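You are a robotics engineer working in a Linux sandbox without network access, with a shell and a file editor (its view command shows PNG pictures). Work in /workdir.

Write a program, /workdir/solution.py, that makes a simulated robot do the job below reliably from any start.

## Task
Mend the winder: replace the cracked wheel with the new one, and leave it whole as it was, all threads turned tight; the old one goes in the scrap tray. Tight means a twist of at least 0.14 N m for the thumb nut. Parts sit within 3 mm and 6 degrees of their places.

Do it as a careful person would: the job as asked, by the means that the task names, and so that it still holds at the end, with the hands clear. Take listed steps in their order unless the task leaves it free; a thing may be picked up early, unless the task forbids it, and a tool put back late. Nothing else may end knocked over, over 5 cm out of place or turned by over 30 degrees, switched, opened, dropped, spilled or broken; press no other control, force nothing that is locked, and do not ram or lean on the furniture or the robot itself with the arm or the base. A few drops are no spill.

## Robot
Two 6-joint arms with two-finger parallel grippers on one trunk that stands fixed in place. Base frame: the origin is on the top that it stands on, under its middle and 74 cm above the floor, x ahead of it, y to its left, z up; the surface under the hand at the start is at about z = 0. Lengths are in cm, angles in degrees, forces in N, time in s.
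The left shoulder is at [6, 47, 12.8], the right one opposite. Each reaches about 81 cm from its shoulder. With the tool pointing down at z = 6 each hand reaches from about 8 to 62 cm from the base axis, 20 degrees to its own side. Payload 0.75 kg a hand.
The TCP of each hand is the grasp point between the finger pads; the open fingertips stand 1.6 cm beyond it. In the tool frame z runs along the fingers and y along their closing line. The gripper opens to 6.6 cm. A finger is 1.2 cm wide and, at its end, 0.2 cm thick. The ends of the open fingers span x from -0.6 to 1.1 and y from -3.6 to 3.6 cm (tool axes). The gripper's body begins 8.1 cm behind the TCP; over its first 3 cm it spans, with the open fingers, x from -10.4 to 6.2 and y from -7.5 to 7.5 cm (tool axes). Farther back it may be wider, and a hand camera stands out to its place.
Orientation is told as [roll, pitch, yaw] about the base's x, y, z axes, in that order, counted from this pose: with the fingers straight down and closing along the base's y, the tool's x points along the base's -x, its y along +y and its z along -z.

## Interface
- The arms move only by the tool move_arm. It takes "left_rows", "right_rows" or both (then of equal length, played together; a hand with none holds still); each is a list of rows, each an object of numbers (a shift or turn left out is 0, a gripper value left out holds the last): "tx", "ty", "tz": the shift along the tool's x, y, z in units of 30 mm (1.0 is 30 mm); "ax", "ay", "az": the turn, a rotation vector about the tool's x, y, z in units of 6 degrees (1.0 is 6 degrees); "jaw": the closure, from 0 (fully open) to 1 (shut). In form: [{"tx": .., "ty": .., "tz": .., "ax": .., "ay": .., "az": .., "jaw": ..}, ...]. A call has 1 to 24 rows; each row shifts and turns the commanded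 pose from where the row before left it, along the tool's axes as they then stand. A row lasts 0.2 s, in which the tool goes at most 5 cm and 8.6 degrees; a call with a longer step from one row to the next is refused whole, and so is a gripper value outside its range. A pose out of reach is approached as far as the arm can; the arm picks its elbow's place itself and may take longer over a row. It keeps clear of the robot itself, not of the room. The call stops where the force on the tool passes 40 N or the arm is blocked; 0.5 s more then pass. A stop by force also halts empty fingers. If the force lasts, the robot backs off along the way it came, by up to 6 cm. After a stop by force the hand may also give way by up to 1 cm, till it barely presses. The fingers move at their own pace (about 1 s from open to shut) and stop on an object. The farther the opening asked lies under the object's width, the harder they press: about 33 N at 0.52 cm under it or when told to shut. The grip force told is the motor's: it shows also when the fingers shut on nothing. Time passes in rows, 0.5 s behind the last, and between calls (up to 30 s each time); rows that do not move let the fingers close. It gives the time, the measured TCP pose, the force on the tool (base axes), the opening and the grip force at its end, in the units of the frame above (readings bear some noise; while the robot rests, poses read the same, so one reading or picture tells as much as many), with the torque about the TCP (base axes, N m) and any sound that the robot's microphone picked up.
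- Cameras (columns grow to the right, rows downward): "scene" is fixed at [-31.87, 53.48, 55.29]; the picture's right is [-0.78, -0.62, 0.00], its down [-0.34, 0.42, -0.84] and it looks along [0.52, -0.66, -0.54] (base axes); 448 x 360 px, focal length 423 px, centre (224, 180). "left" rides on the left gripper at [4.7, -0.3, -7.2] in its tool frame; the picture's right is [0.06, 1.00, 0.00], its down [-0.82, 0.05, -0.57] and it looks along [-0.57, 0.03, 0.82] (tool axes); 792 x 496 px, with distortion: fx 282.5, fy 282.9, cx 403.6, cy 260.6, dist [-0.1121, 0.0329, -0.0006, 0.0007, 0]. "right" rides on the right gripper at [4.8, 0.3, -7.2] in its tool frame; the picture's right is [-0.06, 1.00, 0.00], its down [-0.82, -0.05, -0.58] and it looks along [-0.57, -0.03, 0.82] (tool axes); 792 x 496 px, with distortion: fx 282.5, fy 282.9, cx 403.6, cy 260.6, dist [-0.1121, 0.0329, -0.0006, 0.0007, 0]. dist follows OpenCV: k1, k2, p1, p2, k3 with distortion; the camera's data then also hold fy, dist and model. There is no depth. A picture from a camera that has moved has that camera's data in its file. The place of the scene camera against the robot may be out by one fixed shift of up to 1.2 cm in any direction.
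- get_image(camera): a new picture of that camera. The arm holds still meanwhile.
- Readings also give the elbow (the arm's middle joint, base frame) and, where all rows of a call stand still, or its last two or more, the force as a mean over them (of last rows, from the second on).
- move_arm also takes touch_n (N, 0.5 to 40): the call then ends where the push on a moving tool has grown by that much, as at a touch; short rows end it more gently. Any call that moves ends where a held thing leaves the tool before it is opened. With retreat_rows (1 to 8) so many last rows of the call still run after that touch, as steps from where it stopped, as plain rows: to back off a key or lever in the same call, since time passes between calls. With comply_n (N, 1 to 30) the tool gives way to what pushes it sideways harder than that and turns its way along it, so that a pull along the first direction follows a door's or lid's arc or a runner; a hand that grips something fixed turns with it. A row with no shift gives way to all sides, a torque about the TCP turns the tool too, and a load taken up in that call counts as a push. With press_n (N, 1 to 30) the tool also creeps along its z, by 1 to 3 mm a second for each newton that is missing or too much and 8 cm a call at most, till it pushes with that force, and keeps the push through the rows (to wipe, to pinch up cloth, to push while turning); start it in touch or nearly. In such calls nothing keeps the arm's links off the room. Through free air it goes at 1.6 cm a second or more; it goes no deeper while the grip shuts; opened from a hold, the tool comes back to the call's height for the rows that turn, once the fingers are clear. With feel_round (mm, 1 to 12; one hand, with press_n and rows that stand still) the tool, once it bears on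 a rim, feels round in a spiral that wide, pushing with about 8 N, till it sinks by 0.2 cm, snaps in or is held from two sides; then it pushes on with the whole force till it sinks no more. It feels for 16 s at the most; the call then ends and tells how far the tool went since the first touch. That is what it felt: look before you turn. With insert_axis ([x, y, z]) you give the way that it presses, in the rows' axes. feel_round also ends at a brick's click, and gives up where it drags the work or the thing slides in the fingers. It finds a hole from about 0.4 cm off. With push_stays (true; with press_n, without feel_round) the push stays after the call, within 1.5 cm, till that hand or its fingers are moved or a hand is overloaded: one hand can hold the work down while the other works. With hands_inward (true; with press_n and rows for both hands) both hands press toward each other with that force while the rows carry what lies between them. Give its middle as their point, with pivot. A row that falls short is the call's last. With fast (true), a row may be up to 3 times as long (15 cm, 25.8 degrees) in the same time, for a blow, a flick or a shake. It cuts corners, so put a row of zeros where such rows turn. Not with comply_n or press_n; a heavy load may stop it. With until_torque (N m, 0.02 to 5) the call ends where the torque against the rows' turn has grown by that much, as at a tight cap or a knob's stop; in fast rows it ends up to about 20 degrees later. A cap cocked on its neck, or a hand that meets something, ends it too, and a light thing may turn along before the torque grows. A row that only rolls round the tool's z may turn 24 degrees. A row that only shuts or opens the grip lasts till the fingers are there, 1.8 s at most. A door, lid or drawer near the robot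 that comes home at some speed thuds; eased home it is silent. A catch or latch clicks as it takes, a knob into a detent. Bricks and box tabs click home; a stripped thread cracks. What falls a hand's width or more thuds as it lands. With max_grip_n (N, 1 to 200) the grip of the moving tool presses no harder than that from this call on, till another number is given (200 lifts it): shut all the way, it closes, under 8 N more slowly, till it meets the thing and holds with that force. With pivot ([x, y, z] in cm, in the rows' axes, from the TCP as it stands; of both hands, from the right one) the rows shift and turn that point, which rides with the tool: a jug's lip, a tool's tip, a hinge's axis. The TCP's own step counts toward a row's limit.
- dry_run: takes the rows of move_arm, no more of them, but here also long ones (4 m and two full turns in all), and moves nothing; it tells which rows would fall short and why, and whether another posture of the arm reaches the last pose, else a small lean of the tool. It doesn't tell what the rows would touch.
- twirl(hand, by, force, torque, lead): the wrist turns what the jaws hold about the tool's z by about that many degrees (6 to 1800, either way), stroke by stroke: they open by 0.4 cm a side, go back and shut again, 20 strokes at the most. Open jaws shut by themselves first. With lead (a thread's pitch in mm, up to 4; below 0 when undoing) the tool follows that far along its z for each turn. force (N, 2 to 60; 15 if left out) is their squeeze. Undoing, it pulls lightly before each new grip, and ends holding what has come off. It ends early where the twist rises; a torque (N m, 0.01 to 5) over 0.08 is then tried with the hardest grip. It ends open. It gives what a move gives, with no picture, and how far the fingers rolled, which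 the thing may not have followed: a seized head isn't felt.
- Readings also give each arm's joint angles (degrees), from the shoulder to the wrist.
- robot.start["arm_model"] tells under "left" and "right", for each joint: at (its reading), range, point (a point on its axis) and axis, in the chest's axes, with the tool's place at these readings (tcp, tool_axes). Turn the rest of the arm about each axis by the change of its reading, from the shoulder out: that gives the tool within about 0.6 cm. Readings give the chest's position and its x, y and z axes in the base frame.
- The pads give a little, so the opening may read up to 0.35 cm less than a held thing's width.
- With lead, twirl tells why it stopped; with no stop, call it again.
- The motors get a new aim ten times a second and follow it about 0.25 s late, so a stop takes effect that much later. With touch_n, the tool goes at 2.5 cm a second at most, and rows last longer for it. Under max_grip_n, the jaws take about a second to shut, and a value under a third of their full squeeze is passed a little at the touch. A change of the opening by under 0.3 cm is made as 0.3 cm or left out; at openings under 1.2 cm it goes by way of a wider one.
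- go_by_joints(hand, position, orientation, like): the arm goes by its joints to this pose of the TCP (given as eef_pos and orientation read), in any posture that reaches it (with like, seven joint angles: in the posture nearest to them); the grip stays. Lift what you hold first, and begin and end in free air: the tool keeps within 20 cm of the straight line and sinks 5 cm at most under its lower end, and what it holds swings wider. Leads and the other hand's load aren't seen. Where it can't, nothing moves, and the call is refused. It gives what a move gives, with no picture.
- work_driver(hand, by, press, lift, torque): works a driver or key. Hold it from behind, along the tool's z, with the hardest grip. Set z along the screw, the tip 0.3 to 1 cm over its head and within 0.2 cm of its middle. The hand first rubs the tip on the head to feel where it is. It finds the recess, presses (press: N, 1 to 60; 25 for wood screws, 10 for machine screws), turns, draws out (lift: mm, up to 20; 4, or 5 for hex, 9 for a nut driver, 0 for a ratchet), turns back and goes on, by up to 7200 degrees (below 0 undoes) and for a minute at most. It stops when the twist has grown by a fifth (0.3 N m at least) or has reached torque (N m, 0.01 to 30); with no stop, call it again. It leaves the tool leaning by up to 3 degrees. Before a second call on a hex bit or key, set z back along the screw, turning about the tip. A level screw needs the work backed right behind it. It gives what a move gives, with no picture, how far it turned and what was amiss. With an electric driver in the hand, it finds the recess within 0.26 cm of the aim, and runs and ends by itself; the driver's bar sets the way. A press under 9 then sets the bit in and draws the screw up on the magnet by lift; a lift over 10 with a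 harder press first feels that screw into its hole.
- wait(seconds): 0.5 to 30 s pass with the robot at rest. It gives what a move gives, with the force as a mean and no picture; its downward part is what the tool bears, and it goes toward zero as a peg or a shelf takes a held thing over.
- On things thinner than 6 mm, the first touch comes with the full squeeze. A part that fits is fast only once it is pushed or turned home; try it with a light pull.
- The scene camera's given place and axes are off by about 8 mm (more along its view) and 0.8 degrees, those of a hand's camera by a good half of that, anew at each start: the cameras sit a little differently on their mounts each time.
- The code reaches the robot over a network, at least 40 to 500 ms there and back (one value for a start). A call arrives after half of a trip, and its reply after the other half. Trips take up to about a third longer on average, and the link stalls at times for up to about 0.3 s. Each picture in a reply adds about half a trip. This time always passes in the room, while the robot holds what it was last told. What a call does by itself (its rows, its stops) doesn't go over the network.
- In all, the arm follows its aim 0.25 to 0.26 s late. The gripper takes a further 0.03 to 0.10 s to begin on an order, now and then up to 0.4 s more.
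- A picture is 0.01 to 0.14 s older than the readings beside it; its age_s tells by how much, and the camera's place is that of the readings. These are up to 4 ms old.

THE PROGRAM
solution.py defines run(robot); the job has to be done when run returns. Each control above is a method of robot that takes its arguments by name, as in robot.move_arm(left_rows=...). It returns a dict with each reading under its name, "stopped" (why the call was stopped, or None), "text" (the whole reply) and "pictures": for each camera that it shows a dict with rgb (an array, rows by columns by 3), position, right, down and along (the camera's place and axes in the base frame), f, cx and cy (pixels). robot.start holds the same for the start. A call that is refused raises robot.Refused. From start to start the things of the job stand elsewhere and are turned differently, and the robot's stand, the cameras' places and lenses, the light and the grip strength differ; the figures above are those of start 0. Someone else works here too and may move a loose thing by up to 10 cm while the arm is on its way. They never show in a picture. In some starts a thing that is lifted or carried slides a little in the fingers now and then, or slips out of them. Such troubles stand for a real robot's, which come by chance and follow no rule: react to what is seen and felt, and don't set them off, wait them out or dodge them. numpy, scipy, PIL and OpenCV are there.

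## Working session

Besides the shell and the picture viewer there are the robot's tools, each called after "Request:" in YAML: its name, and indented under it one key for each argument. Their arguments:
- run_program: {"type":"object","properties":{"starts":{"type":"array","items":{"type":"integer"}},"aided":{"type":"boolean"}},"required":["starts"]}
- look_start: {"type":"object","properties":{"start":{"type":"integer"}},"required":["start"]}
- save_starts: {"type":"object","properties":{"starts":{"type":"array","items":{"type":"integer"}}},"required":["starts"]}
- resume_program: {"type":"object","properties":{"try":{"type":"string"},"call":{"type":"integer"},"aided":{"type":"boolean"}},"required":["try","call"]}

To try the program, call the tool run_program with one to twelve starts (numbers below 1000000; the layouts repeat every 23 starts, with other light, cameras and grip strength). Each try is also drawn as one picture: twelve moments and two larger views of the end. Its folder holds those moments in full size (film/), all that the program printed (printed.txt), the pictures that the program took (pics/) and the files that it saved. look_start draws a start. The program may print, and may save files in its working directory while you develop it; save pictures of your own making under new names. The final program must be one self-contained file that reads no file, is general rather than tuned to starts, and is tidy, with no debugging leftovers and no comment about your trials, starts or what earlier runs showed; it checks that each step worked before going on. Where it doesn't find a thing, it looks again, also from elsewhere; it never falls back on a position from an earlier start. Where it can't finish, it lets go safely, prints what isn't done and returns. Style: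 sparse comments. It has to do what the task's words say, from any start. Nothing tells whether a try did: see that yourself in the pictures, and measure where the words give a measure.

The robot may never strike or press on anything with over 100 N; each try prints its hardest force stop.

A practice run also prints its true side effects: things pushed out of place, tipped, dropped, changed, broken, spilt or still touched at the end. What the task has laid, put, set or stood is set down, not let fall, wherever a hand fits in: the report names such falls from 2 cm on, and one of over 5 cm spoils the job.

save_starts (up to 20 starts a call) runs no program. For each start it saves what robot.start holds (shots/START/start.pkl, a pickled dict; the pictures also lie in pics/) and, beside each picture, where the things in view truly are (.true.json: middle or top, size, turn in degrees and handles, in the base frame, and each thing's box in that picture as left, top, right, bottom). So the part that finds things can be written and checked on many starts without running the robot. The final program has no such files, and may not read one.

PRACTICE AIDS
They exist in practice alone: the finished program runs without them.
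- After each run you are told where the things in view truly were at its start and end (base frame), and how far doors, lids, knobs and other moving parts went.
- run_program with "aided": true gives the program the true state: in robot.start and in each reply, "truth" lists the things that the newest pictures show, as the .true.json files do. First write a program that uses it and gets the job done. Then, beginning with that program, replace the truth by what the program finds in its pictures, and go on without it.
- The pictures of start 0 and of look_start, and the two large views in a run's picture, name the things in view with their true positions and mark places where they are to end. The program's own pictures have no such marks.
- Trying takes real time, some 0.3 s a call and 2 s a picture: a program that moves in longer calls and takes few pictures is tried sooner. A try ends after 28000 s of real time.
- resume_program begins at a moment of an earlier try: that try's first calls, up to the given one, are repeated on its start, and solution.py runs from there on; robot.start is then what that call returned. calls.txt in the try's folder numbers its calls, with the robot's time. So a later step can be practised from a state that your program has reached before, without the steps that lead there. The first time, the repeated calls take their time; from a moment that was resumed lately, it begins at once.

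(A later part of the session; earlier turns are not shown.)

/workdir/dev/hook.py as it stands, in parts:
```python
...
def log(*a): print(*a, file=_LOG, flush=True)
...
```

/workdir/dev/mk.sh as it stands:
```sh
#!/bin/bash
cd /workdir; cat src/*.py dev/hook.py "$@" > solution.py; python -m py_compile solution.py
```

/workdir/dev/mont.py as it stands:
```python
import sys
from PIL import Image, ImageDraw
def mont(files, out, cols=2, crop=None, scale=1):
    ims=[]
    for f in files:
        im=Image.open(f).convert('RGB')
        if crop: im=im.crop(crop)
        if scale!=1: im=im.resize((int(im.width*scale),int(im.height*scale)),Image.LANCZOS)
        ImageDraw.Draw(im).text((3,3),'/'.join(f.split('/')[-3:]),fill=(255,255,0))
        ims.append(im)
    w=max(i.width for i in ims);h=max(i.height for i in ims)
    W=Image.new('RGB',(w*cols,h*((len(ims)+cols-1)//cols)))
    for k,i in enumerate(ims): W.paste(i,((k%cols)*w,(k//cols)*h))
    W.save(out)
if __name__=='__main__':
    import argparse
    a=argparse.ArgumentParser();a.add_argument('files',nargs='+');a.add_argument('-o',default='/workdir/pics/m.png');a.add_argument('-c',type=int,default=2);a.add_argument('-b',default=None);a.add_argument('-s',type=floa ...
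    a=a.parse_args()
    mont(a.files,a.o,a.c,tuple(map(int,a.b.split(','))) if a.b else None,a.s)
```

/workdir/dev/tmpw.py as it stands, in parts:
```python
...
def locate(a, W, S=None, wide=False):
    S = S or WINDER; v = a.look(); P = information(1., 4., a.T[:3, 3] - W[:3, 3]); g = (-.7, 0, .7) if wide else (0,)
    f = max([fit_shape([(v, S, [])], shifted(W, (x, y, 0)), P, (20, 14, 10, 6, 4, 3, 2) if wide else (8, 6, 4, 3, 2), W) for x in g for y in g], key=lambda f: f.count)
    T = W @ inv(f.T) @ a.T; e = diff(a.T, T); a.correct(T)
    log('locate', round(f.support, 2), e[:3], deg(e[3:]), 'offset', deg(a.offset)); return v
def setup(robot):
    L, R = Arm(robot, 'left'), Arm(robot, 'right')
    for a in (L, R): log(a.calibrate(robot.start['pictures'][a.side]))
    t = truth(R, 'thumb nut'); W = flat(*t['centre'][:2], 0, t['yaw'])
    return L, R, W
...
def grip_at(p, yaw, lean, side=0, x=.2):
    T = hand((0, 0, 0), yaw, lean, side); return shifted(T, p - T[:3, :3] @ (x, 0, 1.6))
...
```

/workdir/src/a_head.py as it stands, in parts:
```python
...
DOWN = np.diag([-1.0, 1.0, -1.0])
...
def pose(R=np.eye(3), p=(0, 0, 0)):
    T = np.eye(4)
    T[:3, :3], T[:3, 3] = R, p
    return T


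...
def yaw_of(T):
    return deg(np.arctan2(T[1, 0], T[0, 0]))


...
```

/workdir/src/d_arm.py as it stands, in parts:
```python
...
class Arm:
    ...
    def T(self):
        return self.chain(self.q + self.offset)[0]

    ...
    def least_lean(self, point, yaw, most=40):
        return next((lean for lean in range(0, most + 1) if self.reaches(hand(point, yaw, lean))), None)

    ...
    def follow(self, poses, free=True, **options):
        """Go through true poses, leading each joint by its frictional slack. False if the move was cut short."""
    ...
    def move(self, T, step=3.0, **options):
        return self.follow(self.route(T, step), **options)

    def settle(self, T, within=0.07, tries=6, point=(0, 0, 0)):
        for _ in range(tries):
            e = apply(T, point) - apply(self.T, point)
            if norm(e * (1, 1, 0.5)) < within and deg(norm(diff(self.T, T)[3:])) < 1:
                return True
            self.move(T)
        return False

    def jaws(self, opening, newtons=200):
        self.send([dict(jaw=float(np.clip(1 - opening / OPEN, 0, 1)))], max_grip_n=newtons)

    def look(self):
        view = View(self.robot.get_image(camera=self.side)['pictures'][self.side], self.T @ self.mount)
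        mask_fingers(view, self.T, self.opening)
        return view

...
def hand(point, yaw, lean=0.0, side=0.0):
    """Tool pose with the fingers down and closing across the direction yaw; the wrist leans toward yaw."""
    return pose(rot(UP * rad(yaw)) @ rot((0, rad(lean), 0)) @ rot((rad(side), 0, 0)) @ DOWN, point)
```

Request:
run_program:
  starts: [0,4,19,20]
  aided: true

```text
start 0: the program ran to its end; ended at 328 s after 170 calls; force stops 0; side effects: none; picture: runs/015_start0/film.png
truly, at the start (base frame, cm): bobbin winder middle [18.2, -2.5, 3.8], turned -94.0 degrees; new wheel middle [18.9, -24.2, 2.5], turned -16.0 degrees; bearing bridge middle [18.4, 0.5, 4.1], turned -94.0 degrees; crank middle [18.4, 1.1, 7.2], turned -94.0 degrees; thumb nut middle [18.4, 0.5, 7.0], turned -94.0 degrees; cracked wheel middle [18.4, 0.5, 3.5], turned -94.0 degrees; scrap tray top [14.7, 21.3, 0.4], turned -63.0 degrees; winder leaflet middle [39.1, -4.1, 13.3], turned -97.0 degrees; spare wheel board middle [14.9, -21.3, 1.0], turned -106.0 degrees; scrap tray middle [14.7, 21.3, 1.3], turned -63.0 degrees
truly, at the end (base frame, cm): bobbin winder middle [18.2, -2.4, 3.8], turned -94.0 degrees; new wheel middle [18.9, -24.2, 2.5], turned -16.0 degrees; bearing bridge middle [26.6, 51.4, 0.5], turned -94.0 degrees; crank middle [34.6, 44.4, 1.9], turned -94.0 degrees; thumb nut middle [26.3, 38.8, 0.8], turned -131.0 degrees; cracked wheel middle [37.7, 32.8, 1.7], turned -90.0 degrees; scrap tray top [14.7, 21.3, 0.4], turned -63.0 degrees; winder leaflet middle [39.1, -4.1, 13.3], turned -97.0 degrees; scrap tray middle [14.7, 21.3, 1.3], turned -63.0 degrees; spare wheel board middle [14.9, -21.3, 1.0], turned -106.0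 degrees

start 4: the program ran to its end; ended at 432 s after 243 calls; force stops 1, the hardest at 40 N; side effects: scrap tray was pushed out of place; picture: runs/015_start4/film.png
truly, at the start (base frame, cm): bobbin winder middle [13.0, 0.2, 3.8], turned -86.0 degrees; new wheel middle [15.0, -24.4, 2.5], turned 163.0 degrees; bearing bridge middle [12.8, 3.2, 4.1], turned -86.0 degrees; crank middle [12.8, 3.7, 7.2], turned -86.0 degrees; thumb nut middle [12.8, 3.2, 7.0], turned -86.0 degrees; cracked wheel middle [12.8, 3.2, 3.5], turned -86.0 degrees; scrap tray top [17.9, 27.9, 0.4], turned -121.0 degrees; winder leaflet middle [43.4, -4.6, 13.3], turned -85.0 degrees; scrap tray middle [17.9, 27.9, 1.3], turned -121.0 degrees; spare wheel board middle [19.5, -22.8, 1.0], turned -102.0 degrees
truly, at the end (base frame, cm): bobbin winder middle [18.3, 15.3, 3.8], turned -124.0 degrees; new wheel middle [15.0, -24.4, 2.5], turned 163.0 degrees; bearing bridge middle [20.0, 17.8, 4.1], turned -125.0 degrees; crank middle [20.3, 18.3, 7.2], turned -126.0 degrees; thumb nut middle [20.0, 17.8, 7.0], turned -120.0 degrees; cracked wheel middle [20.0, 17.8, 3.5], turned -123.0 degrees; scrap tray top [20.6, 33.1, 0.4], turned -105.0 degrees; spare wheel board middle [19.5, -22.8, 1.0], turned -102.0 degrees; scrap tray middle [20.6, 33.1, 1.3], turned -105.0 degrees; winder leaflet middle [43.4, -4.6, 13.3], turned -85.0 degrees

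start 19: the program ran to its end; ended at 281 s after 174 calls; force stops 0; side effects: none; picture: runs/015_start19/film.png
truly, at the start (base frame, cm): bobbin winder middle [18.8, -4.2, 3.8], turned -80.0 degrees; new wheel middle [19.9, -27.0, 2.5], turned -56.0 degrees; bearing bridge middle [18.3, -1.3, 4.1], turned -80.0 degrees; crank middle [18.2, -0.8, 7.2], turned -80.0 degrees; thumb nut middle [18.3, -1.3, 7.0], turned -80.0 degrees; cracked wheel middle [18.3, -1.3, 3.5], turned -80.0 degrees; scrap tray top [11.5, 15.8, 0.4], turned -91.0 degrees; winder leaflet middle [40.8, 5.3, 13.3], turned -84.0 degrees; spare wheel board middle [15.5, -25.3, 1.0], turned -70.0 degrees; scrap tray middle [11.5, 15.8, 1.3], turned -91.0 degrees
truly, at the end (base frame, cm): bobbin winder middle [18.8, -4.2, 3.8], turned -80.0 degrees; new wheel middle [19.9, -27.0, 2.5], turned -56.0 degrees; bearing bridge middle [26.8, -52.2, 0.5], turned -80.0 degrees; crank middle [34.7, -43.5, 1.9], turned -81.0 degrees; thumb nut middle [26.7, -39.0, 0.8], turned 103.0 degrees; cracked wheel middle [37.8, -33.1, 1.7], turned -79.0 degrees; scrap tray top [11.5, 15.8, 0.4], turned -91.0 degrees; scrap tray middle [11.5, 15.8, 1.3], turned -91.0 degrees; winder leaflet middle [40.8, 5.3, 13.3], turned -84.0 degrees; spare wheel board middle [15.5, -25.3, 1.0], turned -70.0 degrees

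start 20: the program ran to its end; ended at 348 s after 235 calls; force stops 5, the hardest at 62 N; side effects: none; picture: runs/015_start20/film.png
truly, at the start (base frame, cm): bobbin winder middle [15.7, -3.1, 3.8], turned -68.0 degrees; new wheel middle [13.7, -31.9, 2.5], turned 44.0 degrees; bearing bridge middle [14.6, -0.3, 4.1], turned -68.0 degrees; crank middle [14.4, 0.1, 7.2], turned -68.0 degrees; thumb nut middle [14.6, -0.3, 7.0], turned -68.0 degrees; cracked wheel middle [14.6, -0.3, 3.5], turned -68.0 degrees; scrap tray top [12.3, 22.4, 0.4], turned -108.0 degrees; winder leaflet middle [40.8, -2.2, 13.3], turned -81.0 degrees; spare wheel board middle [17.2, -25.7, 1.0], turned -72.0 degrees; scrap tray middle [12.3, 22.4, 1.3], turned -108.0 degrees
truly, at the end (base frame, cm): bobbin winder middle [15.7, -5.9, 3.8], turned -57.0 degrees; new wheel middle [13.7, -31.9, 2.5], turned 44.0 degrees; bearing bridge middle [14.1, -3.4, 4.1], turned -57.0 degrees; crank middle [14.2, -2.5, 7.3], turned -98.0 degrees; thumb nut middle [14.1, -3.3, 7.7], turned 65.0 degrees; cracked wheel middle [14.1, -3.4, 3.5], turned -55.0 degrees; scrap tray top [12.3, 22.4, 0.4], turned -108.0 degrees; scrap tray middle [12.3, 22.4, 1.3], turned -108.0 degrees; winder leaflet middle [40.8, -2.2, 13.3], turned -81.0 degrees; spare wheel board middle [17.2, -25.7, 1.0], turned -72.0 degrees
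```

```bash
cd /workdir; for s in 0 4 19 20; do echo == $s; grep -v '^   ' runs/015_start$s/log.txt | cut -c1-250; grep -c 'out of reach' runs/015_start$s/log.txt; done
```

```text
== 0
True
True
locate 0.98 [ 0.54 -0.05  0.04] [ 1.77 -2.63  0.18] offset [ 0.64  1.13 -1.96 -3.02  1.79  1.27]
strokes 0 -60 140
locate 0.95 [-0.02  0.12 -0.  ] [ 0.14 -0.03 -0.31] offset [ 0.65  0.99 -1.71 -3.09  1.82  0.99]
[('bobbin winder', [18.2, -2.5, 3.8], -94.0, 0, [0.0, 7.6]), ('crank', [18.4, 1.1, 7.2], -94.0, 0, [5.3, 9.1]), ('thumb nut', [18.3, 0.6, 11.7], -51.0, 1, [10.9, 12.4])]
touch True -0.1754183280340973
[('thumb nut', [26.3, 38.8, 0.8], -131.0, 0, [0.0, 1.5])]
refit 0.95 [18.4  0.6] -94.19594243475193
CRANK
crank grip (np.float64(85.80405756524807), 0, 0, 0)
refit 0.9 [18.38  0.53] -94.2382942996591
crank grip (np.float64(85.7617057003409), 0, 0, 0)
[('bobbin winder', [18.2, -2.5, 3.8], -94.0, 0, [0.0, 7.6]), ('crank', [18.3, 1.3, 10.5], -94.0, 0, [8.6, 12.5])]
[('crank', [18.3, 1.3, 13.0], -94.0, 1, [11.1, 15.0])]
touch True 0.008380854199512733
[('crank', [34.7, 44.3, 1.9], -94.0, 1, [0.0, 3.8])]
[('crank', [34.6, 44.4, 1.9], -94.0, 0, [0.0, 3.8])]
BRIDGE
refit 0.95 [18.44  0.52] -94.06458762782732
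[('bobbin winder', [18.2, -2.5, 3.8], -94.0, 0, [0.0, 7.6]), ('bearing bridge', [18.3, 0.7, 6.4], -94.0, 1, [5.9, 6.9]), ('cracked wheel', [18.4, 0.5, 3.5], -94.0, 0, [1.8, 5.3])]
[('bearing bridge', [18.4, 0.7, 12.1], -94.0, 1, [11.5, 12.6])]
touch True 0.3031898793183898
[('bearing bridge', [26.6, 51.4, 0.5], -94.0, 0, [0.0, 1.0])]
WHEEL
refit 0.98 [18.39  0.64] -94.11239376632366
[('bobbin winder', [18.2, -2.4, 3.8], -94.0, 0, [0.0, 7.6]), ('cracked wheel', [18.4, 0.6, 6.4], -90.0, 0, [4.6, 8.1])]
[('cracked wheel', [18.4, 0.7, 12.5], -90.0, 1, [10.7, 14.3])]
touch True 0.17541053569807286
[('cracked wheel', [37.7, 32.8, 1.7], -90.0, 0, [0.0, 3.5])]
refit 0.97 [18.4   0.63] -94.14507953670673
END
0
== 4
True
True
locate 0.96 [0.46 0.84 0.21] [ 0.55  0.69 -7.11] offset [-0.96  0.33 -0.81 -0.    3.28 -7.49]
strokes 20 13.5 40
locate 0.93 [0.04 0.01 0.06] [ 0.16 -0.19 -0.12] offset [-0.91  0.39 -1.04 -0.24  3.55 -7.43]
refit 0.95 [12.77  3.36] -86.3263485374174
[('bobbin winder', [13.1, 0.4, 3.8], -86.0, 0, [0.0, 7.6]), ('crank', [12.8, 3.9, 7.2], -86.0, 0, [5.3, 9.1]), ('thumb nut', [12.9, 3.4, 7.0], -85.0, 0, [6.3, 7.8])]
refit 0.96 [12.89  3.44] -86.20410746910109
[('bobbin winder', [13.1, 0.5, 3.8], -86.0, 0, [0.0, 7.6]), ('crank', [12.8, 4.0, 7.2], -86.0, 0, [5.3, 9.1]), ('thumb nut', [12.9, 3.5, 7.0], -85.0, 0, [6.3, 7.8])]
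refit 0.95 [12.89  3.54] -86.11786921959713
[('bobbin winder', [13.1, 0.6, 3.8], -86.0, 0, [0.0, 7.6]), ('crank', [12.9, 4.1, 7.2], -86.0, 0, [5.3, 9.1]), ('thumb nut', [12.9, 3.6, 7.0], -85.0, 0, [6.3, 7.8])]
refit 0.95 [12.88  3.63] -86.16809653698374
[('bobbin winder', [13.1, 0.6, 3.8], -86.0, 0, [0.0, 7.6]), ('crank', [12.9, 4.1, 7.2], -86.0, 0, [5.3, 9.1]), ('thumb nut', [12.9, 3.6, 7.0], -82.0, 0, [6.3, 7.8])]
refit 0.96 [12.88  3.6 ] -86.18211481833278
[('bobbin winder', [13.1, 0.6, 3.8], -86.0, 0, [0.0, 7.6]), ('crank', [12.9, 4.1, 7.2], -86.0, 0, [5.3, 9.1]), ('thumb nut', [12.9, 3.6, 7.0], -82.0, 0, [6.3, 7.8])]
refit 0.96 [12.9   3.61] -86.1994829596655
[('bobbin winder', [13.1, 0.6, 3.8], -86.0, 0, [0.0, 7.6]), ('crank', [12.9, 4.1, 7.2], -86.0, 0, [5.3, 9.1]), ('thumb nut', [12.9, 3.6, 7.0], -82.0, 0, [6.3, 7.8])]
refit 0.96 [12.89  3.57] -86.28392309400857
[('bobbin winder', [13.1, 0.6, 3.8], -86.0, 0, [0.0, 7.6]), ('crank', [12.9, 4.1, 7.2], -86.0, 0, [5.3, 9.1]), ('thumb nut', [12.9, 3.6, 7.0], -82.0, 0, [6.3, 7.8])]
refit 0.95 [12.91  3.6 ] -86.15641743078007
[('bobbin winder', [13.1, 0.6, 3.8], -86.0, 0, [0.0, 7.6]), ('crank', [12.9, 4.1, 7.2], -86.0, 0, [5.3, 9.1]), ('thumb nut', [12.9, 3.6, 7.0], -82.0, 0, [6.3, 7.8])]
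[('bobbin winder', [13.1, 0.6, 3.8], -86.0, 0, [0.0, 7.6]), ('crank', [12.9, 4.1, 7.2], -86.0, 0, [5.3, 9.1]), ('thumb nut', [12.9, 3.6, 7.0], -82.0, 0, [6.3, 7.8])]
touch True -0.26962152797282535
[('thumb nut', [12.9, 3.6, 7.0], -82.0, 0, [6.3, 7.8])]
refit 0.98 [12.77  3.66] -86.40068165219677
CRANK
crank grip (np.float64(68.59931834780323), -25, 15, 6)
refit 0.96 [12.76  3.58] -86.47313239397025
crank grip (np.float64(68.52686760602975), -25, 15, 6)
[('bobbin winder', [13.0, 2.0, 4.6], -88.0, 4, [-0.1, 9.2]), ('crank', [12.9, 5.3, 8.2], -84.0, 4, [5.9, 10.5])]
[('crank', [12.9, 5.3, 9.5], -84.0, 11, [6.6, 12.5])]
touch True 2.6246628307905313
[('crank', [20.3, 18.3, 7.2], -126.0, 0, [5.3, 9.1])]
[('crank', [20.3, 18.3, 7.2], -126.0, 0, [5.3, 9.1])]
BRIDGE
refit 0.03 [12.56  4.55] -84.96255693491577
[('bobbin winder', [18.3, 15.3, 3.8], -124.0, 0, [0.0, 7.6]), ('bearing bridge', [20.0, 17.8, 4.1], -125.0, 0, [3.6, 4.6]), ('cracked wheel', [20.0, 17.8, 3.5], -123.0, 0, [1.8, 5.3])]
[('bearing bridge', [20.0, 17.8, 4.1], -125.0, 0, [3.6, 4.6])]
touch True 0.3076763664441837
[('bearing bridge', [20.0, 17.8, 4.1], -125.0, 0, [3.6, 4.6])]
WHEEL
refit 0.02 [12.65  4.76] -83.27557354345248
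[('bobbin winder', [18.3, 15.3, 3.8], -124.0, 0, [0.0, 7.6]), ('cracked wheel', [20.0, 17.8, 3.5], -123.0, 0, [1.8, 5.3])]
[('cracked wheel', [20.0, 17.8, 3.5], -123.0, 0, [1.8, 5.3])]
touch False -1.322585057174794
[('cracked wheel', [20.0, 17.8, 3.5], -123.0, 0, [1.8, 5.3])]
refit 0.02 [12.48  4.52] -82.20277080283537
END
0
== 19
True
True
locate 0.98 [-0.34  0.48 -0.03] [ 1.77 -0.53  1.61] offset [ 0.56 -0.5   0.87 -0.01 -2.15 -1.16]
strokes 0 60 140
locate 0.94 [-0.03 -0.04  0.02] [-0.13 -0.22 -0.1 ] offset [ 0.68 -0.55  0.91 -0.25 -2.08 -0.88]
[('bobbin winder', [18.8, -4.2, 3.8], -80.0, 0, [0.0, 7.6]), ('crank', [18.2, -0.8, 7.2], -80.0, 0, [5.3, 9.1]), ('thumb nut', [18.3, -1.5, 11.8], -56.0, 1, [11.0, 12.5])]
touch True -0.540238044070537
[('thumb nut', [26.7, -39.0, 0.8], 103.0, 0, [0.0, 1.5])]
refit 0.93 [18.31 -1.39] -79.94401229232173
CRANK
crank grip (np.float64(-79.94401229232173), 0, 0, 0)
refit 0.83 [18.29 -1.3 ] -80.03663138988124
crank grip (np.float64(-80.03663138988124), 0, 0, 0)
[('bobbin winder', [18.8, -4.2, 3.8], -80.0, 0, [0.0, 7.6]), ('crank', [18.2, -0.7, 10.5], -80.0, 1, [8.5, 12.4])]
[('crank', [18.2, -0.7, 13.0], -80.0, 1, [11.1, 15.0])]
touch True -0.1733875856055196
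[('crank', [34.9, -43.5, 1.9], -80.0, 0, [0.0, 3.8])]
[('crank', [34.7, -43.5, 1.9], -81.0, 0, [0.0, 3.8])]
BRIDGE
refit 0.98 [18.35 -1.32] -79.93962654119171
[('bobbin winder', [18.8, -4.2, 3.8], -80.0, 0, [0.0, 7.6]), ('bearing bridge', [18.4, -1.5, 6.3], -80.0, 1, [5.8, 6.8]), ('cracked wheel', [18.3, -1.3, 3.5], -79.0, 0, [1.8, 5.3])]
[('bearing bridge', [18.3, -1.4, 12.0], -80.0, 0, [11.4, 12.5])]
touch True -0.06614171276420544
[('bearing bridge', [26.8, -52.2, 0.5], -80.0, 0, [0.0, 1.0])]
WHEEL
refit 0.95 [18.33 -1.39] -79.95564736085986
[('bobbin winder', [18.8, -4.2, 3.8], -80.0, 0, [0.0, 7.6]), ('cracked wheel', [18.3, -1.3, 6.3], -79.0, 0, [4.6, 8.1])]
[('cracked wheel', [18.2, -1.5, 12.6], -79.0, 0, [10.9, 14.3])]
touch True -0.19946590381840057
[('cracked wheel', [37.8, -33.1, 1.7], -79.0, 0, [0.0, 3.5])]
refit 0.96 [18.3  -1.37] -79.9227558503703
END
0
== 20
True
True
locate 0.98 [ 0.56 -0.79  0.41] [-1.26  3.49 -0.28] offset [-2.13  0.23 -0.63  2.83  3.1  -1.65]
strokes 20 -13.5 40
locate 0.95 [ 0.01 -0.08  0.  ] [0.16 0.24 0.01] offset [-2.3   0.06 -0.32  3.22  2.97 -2.02]
refit 1.0 [14.52 -0.25] -67.93217010839606
[('bobbin winder', [15.7, -3.1, 3.8], -68.0, 0, [0.0, 7.6]), ('crank', [14.4, 0.1, 7.2], -68.0, 0, [5.3, 9.1]), ('thumb nut', [14.6, -0.3, 7.1], 162.0, 0, [6.4, 7.9])]
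refit 1.0 [14.5  -0.26] -67.92701001198286
[('bobbin winder', [15.7, -3.1, 3.8], -68.0, 0, [0.0, 7.6]), ('crank', [14.4, 0.1, 7.2], -69.0, 0, [5.3, 9.1]), ('thumb nut', [14.6, -0.3, 7.2], 36.0, 0, [6.5, 8.0])]
refit 1.0 [14.5  -0.24] -67.86475158801801
[('bobbin winder', [15.7, -3.1, 3.8], -68.0, 0, [0.0, 7.6]), ('crank', [14.4, 0.1, 7.2], -69.0, 0, [5.3, 9.1]), ('thumb nut', [14.6, -0.3, 7.3], -97.0, 0, [6.5, 8.0])]
refit 1.0 [14.53 -0.26] -67.83620415094185
[('bobbin winder', [15.7, -3.1, 3.8], -68.0, 0, [0.0, 7.6]), ('crank', [14.4, 0.1, 7.2], -69.0, 0, [5.3, 9.1]), ('thumb nut', [14.6, -0.3, 7.4], 136.0, 0, [6.6, 8.1])]
refit 1.0 [14.52 -0.28] -67.91683299407273
[('bobbin winder', [15.7, -3.1, 3.8], -68.0, 0, [0.0, 7.6]), ('crank', [14.4, 0.1, 7.2], -69.0, 0, [5.3, 9.1]), ('thumb nut', [14.6, -0.3, 7.4], 14.0, 0, [6.7, 8.2])]
refit 1.0 [14.51 -0.28] -67.87197336030847
[('bobbin winder', [15.7, -3.1, 3.8], -68.0, 0, [0.0, 7.6]), ('crank', [14.4, 0.1, 7.2], -69.0, 0, [5.3, 9.1]), ('thumb nut', [14.6, -0.3, 7.5], -117.0, 0, [6.8, 8.3])]
refit 0.99 [14.51 -0.24] -67.88309432434133
[('bobbin winder', [15.7, -3.1, 3.8], -68.0, 0, [0.0, 7.6]), ('crank', [14.4, 0.1, 7.2], -69.0, 0, [5.3, 9.1]), ('thumb nut', [14.6, -0.3, 7.6], 121.0, 0, [6.9, 8.4])]
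refit 0.99 [14.5  -0.26] -67.89534777296356
[('bobbin winder', [15.7, -3.1, 3.8], -68.0, 0, [0.0, 7.6]), ('crank', [14.4, 0.1, 7.2], -69.0, 0, [5.3, 9.1]), ('thumb nut', [14.6, -0.3, 7.7], -5.0, 0, [6.9, 8.4])]
[('bobbin winder', [15.7, -3.1, 3.8], -68.0, 0, [0.0, 7.6]), ('crank', [14.4, 0.1, 7.2], -69.0, 0, [5.3, 9.1]), ('thumb nut', [14.6, -0.3, 7.7], -5.0, 0, [6.9, 8.4])]
touch True -0.2948605530299053
[('thumb nut', [14.6, -0.3, 7.7], -5.0, 0, [6.9, 8.4])]
refit 0.97 [14.5 -0.3] -67.91391217865949
CRANK
crank grip (np.float64(-55.91391217865949), 12, 18, 0)
refit 0.94 [14.52 -0.31] -67.88013677107827
crank grip (np.float64(-55.88013677107827), 12, 18, 0)
[('bobbin winder', [15.3, -4.0, 4.0], -64.0, 1, [0.0, 8.0]), ('crank', [13.8, -0.8, 7.9], -69.0, 4, [5.6, 10.3])]
[('crank', [14.7, -1.0, 9.4], -72.0, 3, [7.2, 11.5])]
touch True 5.767166503518978
[('crank', [14.1, -2.8, 7.2], -94.0, 0, [5.3, 9.1])]
[('crank', [14.1, -2.8, 7.2], -94.0, 0, [5.3, 9.1])]
BRIDGE
refit 0.09 [14.11 -0.76] -66.2695249746657
[('bobbin winder', [15.7, -5.9, 3.8], -57.0, 0, [0.0, 7.6]), ('bearing bridge', [14.1, -3.4, 4.1], -57.0, 0, [3.6, 4.6]), ('cracked wheel', [14.1, -3.4, 3.5], -55.0, 0, [1.8, 5.3])]
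[('bearing bridge', [14.1, -3.4, 4.1], -57.0, 0, [3.6, 4.6])]
touch True 0.2698272509528459
[('bearing bridge', [14.1, -3.4, 4.1], -57.0, 0, [3.6, 4.6])]
WHEEL
refit 0.09 [13.84 -0.82] -64.19840178208918
[('bobbin winder', [15.7, -5.9, 3.8], -57.0, 0, [0.0, 7.6]), ('cracked wheel', [14.1, -3.4, 3.5], -55.0, 0, [1.8, 5.3])]
[('cracked wheel', [14.1, -3.4, 3.5], -55.0, 0, [1.8, 5.3])]
touch False -1.1358145603385958
[('cracked wheel', [14.1, -3.4, 3.5], -55.0, 0, [1.8, 5.3])]
refit 0.15 [13.66 -1.17] -62.90709131039134
END
0
```

```bash
cd /workdir && sed -n 14,30p runs/015_start4/log.txt | cut -c1-200;  sed -n 14,26p runs/015_start20/log.txt | cut -c1-200; sed -n 14,22p runs/015_start19/log.txt | cut -c1-200; grep -n touch -B3 runs/015_start0/log.txt runs/015_start19/log.txt | cut -c1-260;  python dev/mont.py $(ls runs/015_start0/pics/*left.png | tail -n +11 | head -40) -c 8 -b 230,70,590,370 -s .68
```

```text
   look 2 left
locate 0.93 [0.04 0.01 0.06] [ 0.16 -0.19 -0.12] offset [-0.91  0.39 -1.04 -0.24  3.55 -7.43]
   [14] l [12.81  3.2   8.34] [  0.1  20.1 -26.7] F [ 0.5 -0.6  2.7] M [ 0.13 -0.05  0.04] op 3.91 0.0 
   [16] l [12.76  3.17  8.18] [ -0.1  20.1 -26.8] F [ 2.7 -5.4  5.4] M [ 0.21 -0.01 -0.02] op 2.69 22.4 
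   [19] l [11.7   2.51  9.05] [-1.3 21.1 39.7] F [-1.3  2.9 -1.6] M [-0.11  0.02  0.  ] op 0.0 16.4 stopped in row 11 (left hand): the held thing left the tool; the commanded pose is now the measured 
   [21] l [11.71  2.55  9.04] [-1.3 21.  39.6] F [-0.3  2.5 -0.6] M [-0.1   0.    0.01] op 3.91 0.1 
   [24] l [12.91  3.23  8.19] [  0.4  20.3 -26.4] F [-2.5  9.3 -0.3] M [-0.04  0.02  0.09] op 3.91 0.0 
   [26] l [12.9   3.19  8.16] [  0.3  20.2 -26.8] F [-1.8  8.4  0.5] M [-0.1   0.04  0.09] op 2.74 10.0 
   [29] l [12.19  2.56  8.73] [-0.9 21.3 52.8] F [  1.8 -14.9  -3.5] M [-0.26 -0.03 -0.07] op 2.02 7.0 
   [30] l [12.24  3.01  8.59] [-0.3 20.3 53. ] F [ 1.2 -7.4 -0.9] M [-0.1  -0.02 -0.03] op 3.91 0.0 
   [33] l [12.75  3.24  8.32] [  0.2  20.4 -26.4] F [-2.4  8.   0.2] M [-0.02  0.01  0.16] op 3.91 0.2 
   [35] l [12.89  3.29  8.27] [  0.4  20.1 -26.7] F [-1.4  7.  -0.6] M [-0.13 -0.09  0.17] op 2.74 9.6 
   [39] l [12.24  2.67  8.84] [-1.1 21.2 52.7] F [  1.9 -15.2  -3.3] M [-0.12  0.07 -0.05] op 2.0 8.8 
   [40] l [12.28  3.14  8.63] [-0.4 20.3 52.9] F [ 1.  -7.8 -1.4] M [ 0.02 -0.01 -0.01] op 3.86 0.0 
   look 3 left
refit 0.95 [12.77  3.36] -86.3263485374174
[('bobbin winder', [13.1, 0.4, 3.8], -86.0, 0, [0.0, 7.6]), ('crank', [12.8, 3.9, 7.2], -86.0, 0, [5.3, 9.1]), ('thumb nut', [12.9, 3.4, 7.0], -85.0, 0, [6.3, 7.8])]
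   look 2 right
locate 0.95 [ 0.01 -0.08  0.  ] [0.16 0.24 0.01] offset [-2.3   0.06 -0.32  3.22  2.97 -2.02]
   [14] r [14.68 -0.27  8.39] [ -0.1  20.  -53.5] F [-0.1  1.5  3.8] M [-0.09  0.01 -0.03] op 3.9 0.1 
   [15] r [14.6  -0.25  8.27] [ -0.2  20.  -53.4] F [0.7 1.  6.2] M [-0.19  0.01 -0.06] op 2.69 21.8 
   [18] r [14.57 -0.27  8.3 ] [ 0.1 20.1 26.4] F [ -2.1 -11.9  -0.3] M [ 0.19  0.08 -0.12] op 2.68 21.3 
   [19] r [14.59 -0.3   8.29] [-0.1 20.  26.6] F [-0.4 -8.7 -0.7] M [0.14 0.04 0.  ] op 3.87 0.0 
   [22] r [14.6  -0.29  8.53] [ -0.2  20.1 -53.5] F [ 2.1  9.  -1.2] M [-0.01  0.08  0.1 ] op 3.87 0.1 
   [24] r [14.67 -0.38  8.46] [  0.3  20.1 -53.8] F [ 2.2  7.2 -0.2] M [-0.06  0.13 -0.01] op 2.73 9.8 
   [26] r [14.66 -0.24  8.49] [ 0.3 19.9 26.3] F [-2.8 -9.4  0.9] M [ 0.13  0.01 -0.2 ] op 2.73 10.2 
   [27] r [14.55 -0.25  8.33] [-0.  19.8 26.7] F [-0.4 -6.8  0.1] M [-0.02  0.08 -0.09] op 3.93 0.1 
   [30] r [14.6  -0.34  8.43] [  0.3  20.1 -53.1] F [ 2.5  9.5 -0.9] M [-0.06  0.06  0.05] op 3.93 0.1 
   [32] r [14.68 -0.45  8.49] [  0.4  20.1 -53.8] F [ 1.8  2.7 -0.2] M [0.06 0.06 0.08] op 2.78 9.6 
   [35] r [14.73 -0.26  8.49] [ 0.3 20.  26.2] F [-2.1 -9.2  1. ] M [ 0.11  0.03 -0.13] op 2.78 10.3 
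   look 2 right
locate 0.94 [-0.03 -0.04  0.02] [-0.13 -0.22 -0.1 ] offset [ 0.68 -0.55  0.91 -0.25 -2.08 -0.88]
   [15] r [18.33 -1.35  8.33] [  0.2  -0.1 -80.1] F [-0.1  1.4  2.8] M [-0.09 -0.08 -0.06] op 3.89 0.0 
   [16] r [18.27 -1.34  8.25] [  0.1  -0.  -80.1] F [-0.1  1.8  6.9] M [-0.15 -0.01 -0.08] op 2.74 23.0 
   [20] r [18.24 -1.28  8.27] [  -0.3   -0.  -160.4] F [-1.   0.5  3.9] M [ 0.01  0.   -0.12] op 2.69 21.2 
   [21] r [18.32 -1.37  8.22] [   0.1   -0.  -160.2] F [-1.1 -2.1  1.1] M [ 0.11  0.01 -0.08] op 3.89 0.0 
   [25] r [18.25 -1.48  8.12] [ -0.3  -0.3 -78.7] F [-1.5 -2.8  1.9] M [-0.13 -0.03  0.12] op 3.89 0.0 
   [26] r [18.32 -1.47  8.11] [ -0.2  -0.3 -79.3] F [-0.9 -3.3  1.8] M [0.04 0.   0.13] op 2.77 11.4 
   [30] r [18.19 -1.3   8.19] [  -0.    -0.2 -160.5] F [-1.5  0.1  1.8] M [ 0.18 -0.08 -0.1 ] op 2.74 10.4 
runs/015_start0/log.txt-54-   [120] l [26.72 38.81  3.05] [-0.5  0.5  0.2] F [1.6 1.5 2.4] M [-0.01  0.01 -0.07] op 2.78 9.1 
runs/015_start0/log.txt-55-   look 5 left
runs/015_start0/log.txt-56-   [123] l [26.84 38.84  1.87] [0.1 0.6 0.1] F [-0.2  1.3 -0.3] M [-0.12 -0.08 -0.03] op 2.78 9.9 stopped in row 5 (left hand): the force on the tool changed by as much as was asked; the commanded pose now lies on the row's line, as 
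runs/015_start0/log.txt:57:touch True -0.1754183280340973
--
runs/015_start0/log.txt-88-   [160] l [35.05 44.2   3.01] [-0.1  0.6 85.9] F [0.8 1.1 1.5] M [-0.07  0.06 -0.07] op 2.53 22.5 
runs/015_start0/log.txt-89-   look 15 left
runs/015_start0/log.txt-90-   [163] l [35.   44.31  1.86] [ 0.4  0.1 86. ] F [-0.8  1.   0. ] M [-0.01 -0.12 -0.03] op 2.53 22.0 stopped in row 5 (left hand): the force on the tool changed by as much as was asked; the commanded pose now lies on the row's line,
runs/015_start0/log.txt:91:touch True 0.008380854199512733
--
runs/015_start0/log.txt-133-   [226] l [27.19 51.86  2.94] [-0.6 -0.1 -3.8] F [0.6 1.1 1.8] M [-0.04 -0.02  0.02] op 4.13 22.9 
runs/015_start0/log.txt-134-   look 31 left
runs/015_start0/log.txt-135-   [229] l [27.27 51.9   1.9 ] [-0.3 -0.3 -4. ] F [ 2.1  0.6 -1.3] M [-0.02 -0.08 -0.06] op 4.13 22.4 stopped in row 5 (left hand): the force on the tool changed by as much as was asked; the commanded pose now lies on the row's line
runs/015_start0/log.txt:136:touch True 0.3031898793183898
--
runs/015_start0/log.txt-178-   [291] l [38.47 32.91  4.88] [-0.3  0.1 12.6] F [ 0.5 -0.1  3.2] M [-0.01  0.05  0.12] op 2.72 22.7 
runs/015_start0/log.txt-179-   look 47 left
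runs/015_start0/log.txt-180-   [294] l [38.27 33.05  3.88] [-0.1  0.1 12.9] F [-3.7  2.4 -0.3] M [-0.12 -0.19 -0.04] op 2.72 22.9 stopped in row 5 (left hand): the force on the tool changed by as much as was asked; the commanded pose now lies on the row's line
runs/015_start0/log.txt:181:touch True 0.17541053569807286
--
runs/015_start19/log.txt-55-   [107] r [ 26.94 -38.81   2.9 ] [ 0.3  0.5 -0.1] F [ 0.9 -0.8  2.5] M [-0.05  0.1   0.14] op 2.72 12.1 
runs/015_start19/log.txt-56-   look 5 right
runs/015_start19/log.txt-57-   [110] r [ 26.94 -38.83   1.51] [ 0.1  0.1 -0.2] F [ 0.  -0.7 -1.1] M [ 0.05 -0.12  0.05] op 2.72 12.0 stopped in row 6 (right hand): the force on the tool changed by as much as was asked; the commanded pose now lies on the row's 
runs/015_start19/log.txt:58:touch True -0.540238044070537
--
runs/015_start19/log.txt-91-   [142] r [ 35.23 -43.97   3.12] [ -0.1   0.7 -80. ] F [ 0.8 -0.7  3.2] M [0.02 0.03 0.03] op 2.55 22.6 
runs/015_start19/log.txt-92-   look 15 right
runs/015_start19/log.txt-93-   [145] r [ 35.19 -44.04   1.68] [  0.3   0.3 -79.9] F [ 2.2 -0.6 -0.4] M [ 0.01 -0.16  0.05] op 2.55 22.9 stopped in row 6 (right hand): the force on the tool changed by as much as was asked; the commanded pose now lies on the row
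runs/015_start19/log.txt:94:touch True -0.1733875856055196
--
runs/015_start19/log.txt-137-   [198] r [ 27.26 -51.84   2.74] [ 0.3 -0.4  9.7] F [ 0.9 -2.6  1.9] M [0.07 0.   0.04] op 4.14 23.3 
runs/015_start19/log.txt-138-   look 31 right
runs/015_start19/log.txt-139-   [200] r [ 27.31 -51.87   1.53] [ 0.1 -0.3  9.9] F [ 0.1 -1.  -1.3] M [-0.01 -0.35  0.11] op 4.14 23.6 stopped in row 5 (right hand): the force on the tool changed by as much as was asked; the commanded pose now lies on the row's
runs/015_start19/log.txt:140:touch True -0.06614171276420544
--
runs/015_start19/log.txt-182-   [251] r [ 38.28 -32.87   4.85] [ -0.1   0.1 -13. ] F [ 0.9 -1.2  2.4] M [0.02 0.09 0.07] op 2.72 23.6 
runs/015_start19/log.txt-183-   look 47 right
runs/015_start19/log.txt-184-   [253] r [ 38.18 -32.89   3.5 ] [ -0.    0.1 -13. ] F [-2.1 -0.1 -0.6] M [ 0.05 -0.26 -0.02] op 2.72 23.1 stopped in row 6 (right hand): the force on the tool changed by as much as was asked; the commanded pose now lies on the ro
runs/015_start19/log.txt:185:touch True -0.19946590381840057
```

View /workdir/pics/m.png

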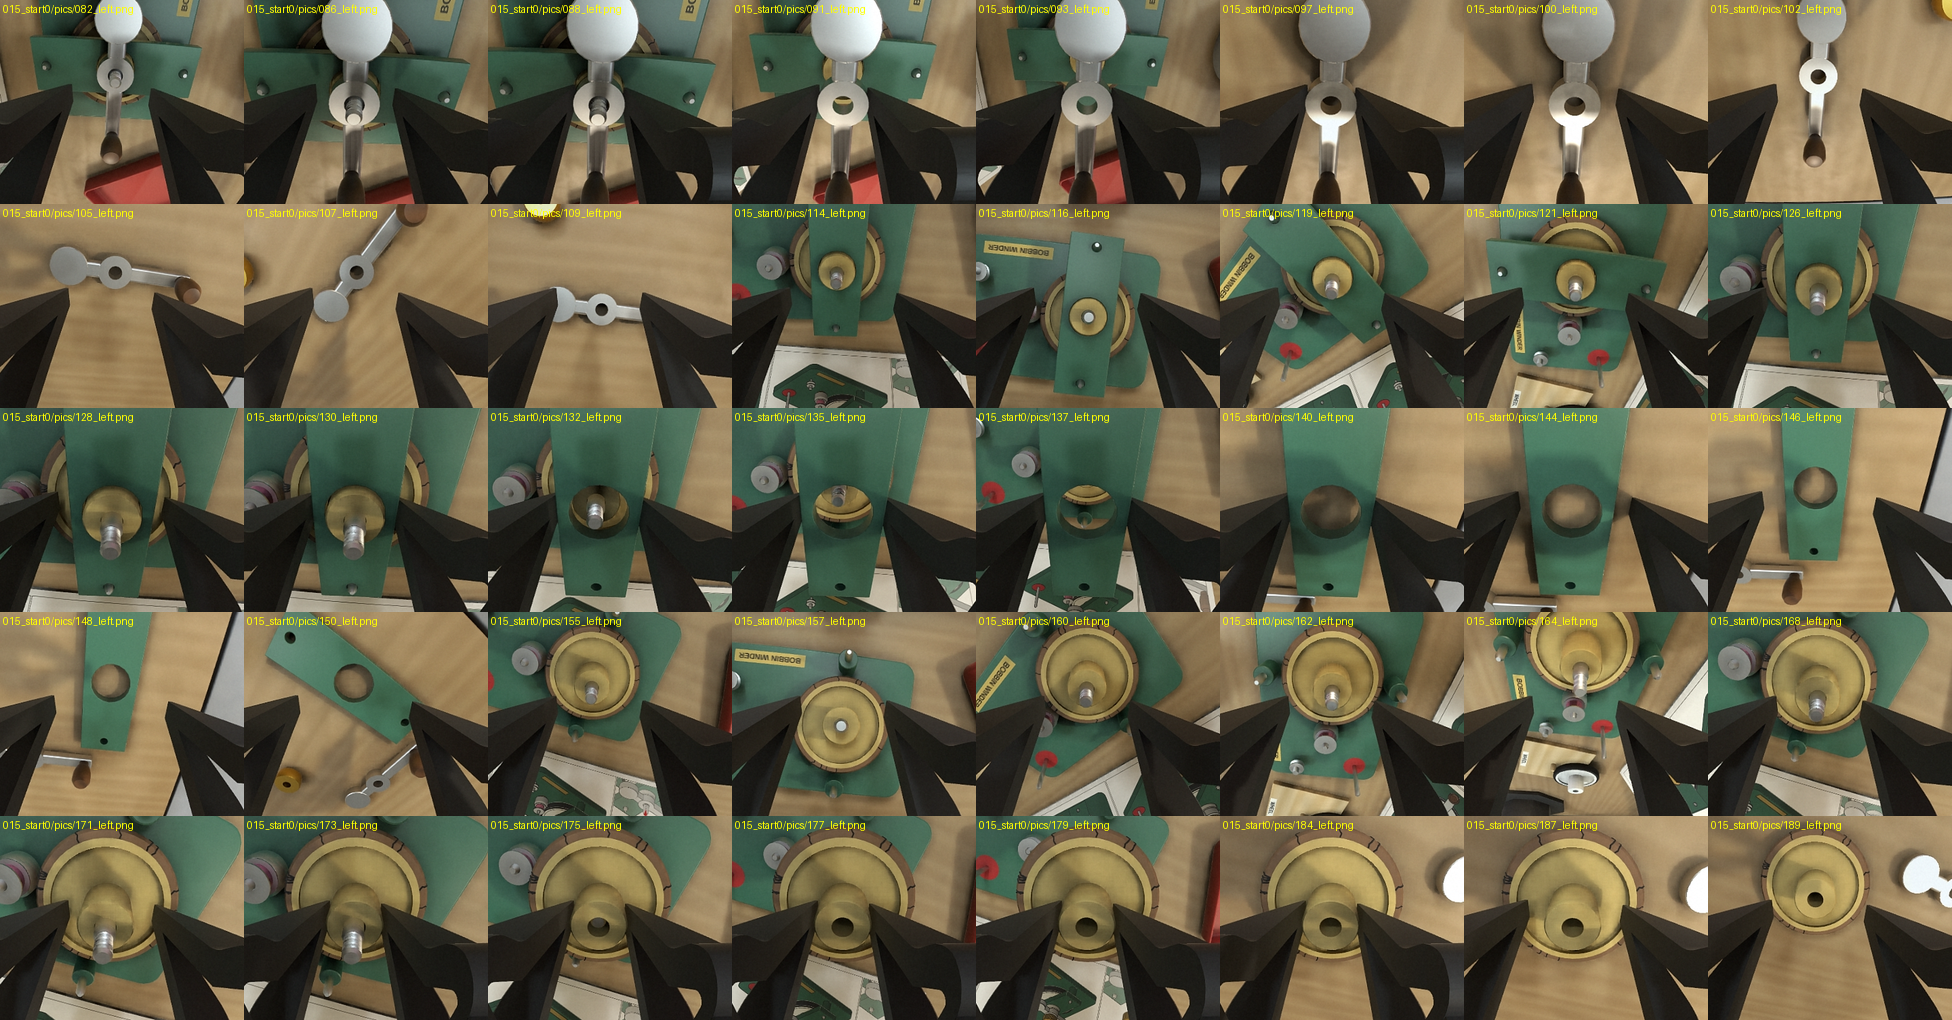

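```bash
cd /workdir && grep -h -o "stopped in row.*" runs/015_start*/log.txt | sed 's/row [0-9]*/row N/; s/left\|right//' | sort | uniq -c | cut -c1-400
cat > dev/t3.py <<'E'
def run(robot):
    L, R, W = setup(robot); c = W[:3, 3]
    a, b = (L, R) if c[1] > 0 else (R, L); s = a.sign
    a.move(hand((24, 10 * s, 24), 0)) if 0 else None
    b.move(hand((28, 32 * b.sign, 27), 0))
    a.move(hand((24, 10 * s, 24), 0)); a.move(hand(c + (0, 0, 13), 13 * s, a.least_lean(c + (0, 0, 13), 13 * s) + 3)); locate(a, W, wide=True)
    a.jaws(3.9); z = 8.2; mid = 13.5 * s
    lean = max(a.least_lean(c + (0, 0, z), mid + d) for d in (-25, 25)); log('lean', lean)
    P = lambda y, dz=0: grip_at(c + (0, 0, 6.6 + dz), y, lean, x=0)
    a.move(P(mid - 20, 2.2)); locate(a, W); a.settle(P(mid - 20), .07, 4); a.jaws(0, 200)
    def rep(y, look):
        x = ''
        if look: a.look(); x = [(t['name'][:5], t['yaw'], t['centre'][:2]) for t in a.truth if t['name'] in ('thumb nut', 'crank', 'bobbin winder')]
        log('REP', round(y - mid), round(yaw_of(a.T @ pose(DOWN)) - mid, 1), 'Mt', round(a.torque @ a.T[:3, 2], 3), 'Mz', a.torque[2], 'pos', (a.T[:3, 3] - P(y)[:3, 3]).round(2), a.opening, a.squeeze, x)
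    rep(mid - 20, 1)
    for k, d in enumerate([-19, -18, -17, -16, -14, -12, -10, -6, -2, 5, 12, 20, 12, 5, 0, -4, -8, -11, -14, -17, -20, -23]):
        a.follow([P(mid + d)], free=False); rep(mid + d, k % 3 == 2)
    a.jaws(3.9); a.settle(P(mid + 20), .07, 4); a.jaws(0, 200); rep(mid + 20, 1)
    for k, d in enumerate([19, 18, 17, 15, 13, 10, 7, 4, 0, -5, -10, -15]):
        a.follow([P(mid + d)], free=False); rep(mid + d, k % 3 == 2)
        if a.opening < 2.5: break
    a.jaws(3.9)
E
dev/mk.sh dev/tmpw.py dev/t3.py
```

```text
      5 stopped in row N ( hand): the force on the tool changed by as much as was asked; the commanded pose now lies on the row's line, as far along as the tool got stopped in row 5 (left hand): the force on the tool changed by as much as was asked; the commanded pose now lies on the row's line, as far along as the tool got
      2 stopped in row N ( hand): the force on the tool changed by as much as was asked; the commanded pose now lies on the row's line, as far along as the tool got stopped in row 5 (right hand): the force on the tool changed by as much as was asked; the commanded pose now lies on the row's line, as far along as the tool got
      3 stopped in row N ( hand): the force on the tool changed by as much as was asked; the commanded pose now lies on the row's line, as far along as the tool got stopped in row 6 (right hand): the force on the tool changed by as much as was asked; the commanded pose now lies on the row's line, as far along as the tool got
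      1 stopped in row N ( hand): the force on the tool changed by as much as was asked; the commanded pose now lies on the row's line, as far along as the tool got stops so far: 1, the hardest at 40 N stopped in row 11 (left hand): the force on the tool changed by as much as was asked; the commanded pose now lies on the row's line, as far along as the tool got
      1 stopped in row N ( hand): the force on the tool changed by as much as was asked; the commanded pose now lies on the row's line, as far along as the tool got stops so far: 1, the hardest at 40 N stopped in row 3 (right hand): the force on the tool changed by as much as was asked; the commanded pose now lies on the row's line, as far along as the tool got
      1 stopped in row N ( hand): the force on the tool changed by as much as was asked; the commanded pose now lies on the row's line, as far along as the tool got stops so far: 1, the hardest at 40 N stopped in row 5 (left hand): the force on the tool changed by as much as was asked; the commanded pose now lies on the row's line, as far along as the tool got
      1 stopped in row N ( hand): the force on the tool changed by as much as was asked; the commanded pose now lies on the row's line, as far along as the tool got stops so far: 3, the hardest at 60 N stopped in row 5 (right hand): the force on the tool changed by as much as was asked; the commanded pose now lies on the row's line, as far along as the tool got
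      1 stopped in row N ( hand): the force on the tool passed its limit at 40 N (the readings are from after the stop); the commanded pose is now the measured one stops so far: 1, the hardest at 40 N stopped in row 3 (left hand): the force on the tool passed its limit at 40 N (the readings are from after the stop); the commanded pose is now the measured one
      1 stopped in row N ( hand): the force on the tool passed its limit at 40 N (the readings are from after the stop); the commanded pose is now the measured one stops so far: 1, the hardest at 40 N stopped in row 3 (right hand): the force on the tool passed its limit at 40 N (the readings are from after the stop); the commanded pose is now the measured one
      1 stopped in row N ( hand): the force on the tool passed its limit at 43 N (the readings are from after the stop); the commanded pose is now the measured one stops so far: 2, the hardest at 43 N stopped in row 1 (right hand): the force on the tool passed its limit at 43 N (the readings are from after the stop); the commanded pose is now the measured one
      1 stopped in row N ( hand): the force on the tool passed its limit at 44 N (the readings are from after the stop); the commanded pose is now the measured one stops so far: 4, the hardest at 60 N stopped in row 1 (right hand): the force on the tool passed its limit at 44 N (the readings are from after the stop); the commanded pose is now the measured one
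      1 stopped in row N ( hand): the force on the tool passed its limit at 60 N (the readings are from after the stop); the commanded pose is now the measured one stops so far: 3, the hardest at 60 N stopped in row 2 (right hand): the force on the tool passed its limit at 60 N (the readings are from after the stop); the commanded pose is now the measured one
      1 stopped in row N ( hand): the force on the tool passed its limit at 62 N (the readings are from after the stop); the commanded pose is now the measured one stops so far: 5, the hardest at 62 N stopped in row 2 (right hand): the force on the tool passed its limit at 62 N (the readings are from after the stop); the commanded pose is now the measured one
      1 stopped in row N ( hand): the held thing left the tool; the commanded pose is now the measured one stopped in row 10 (left hand): the held thing left the tool; the commanded pose is now the measured one
      3 stopped in row N ( hand): the held thing left the tool; the commanded pose is now the measured one stopped in row 11 (left hand): the held thing left the tool; the commanded pose is now the measured one
     13 stopped in row N ( hand): the held thing left the tool; the commanded pose is now the measured one stopped in row 12 (left hand): the held thing left the tool; the commanded pose is now the measured one
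      1 stopped in row N ( hand): the held thing left the tool; the commanded pose is now the measured one stops so far: 1, the hardest at 40 N stopped in row 4 (right hand): the held thing left the tool; the commanded pose is now the measured one
      1 stopped in row N ( hand): the held thing left the tool; the commanded pose is now the measured one stops so far: 1, the hardest at 40 N stopped in row 9 (left hand): the held thing left the tool; the commanded pose is now the measured one
```

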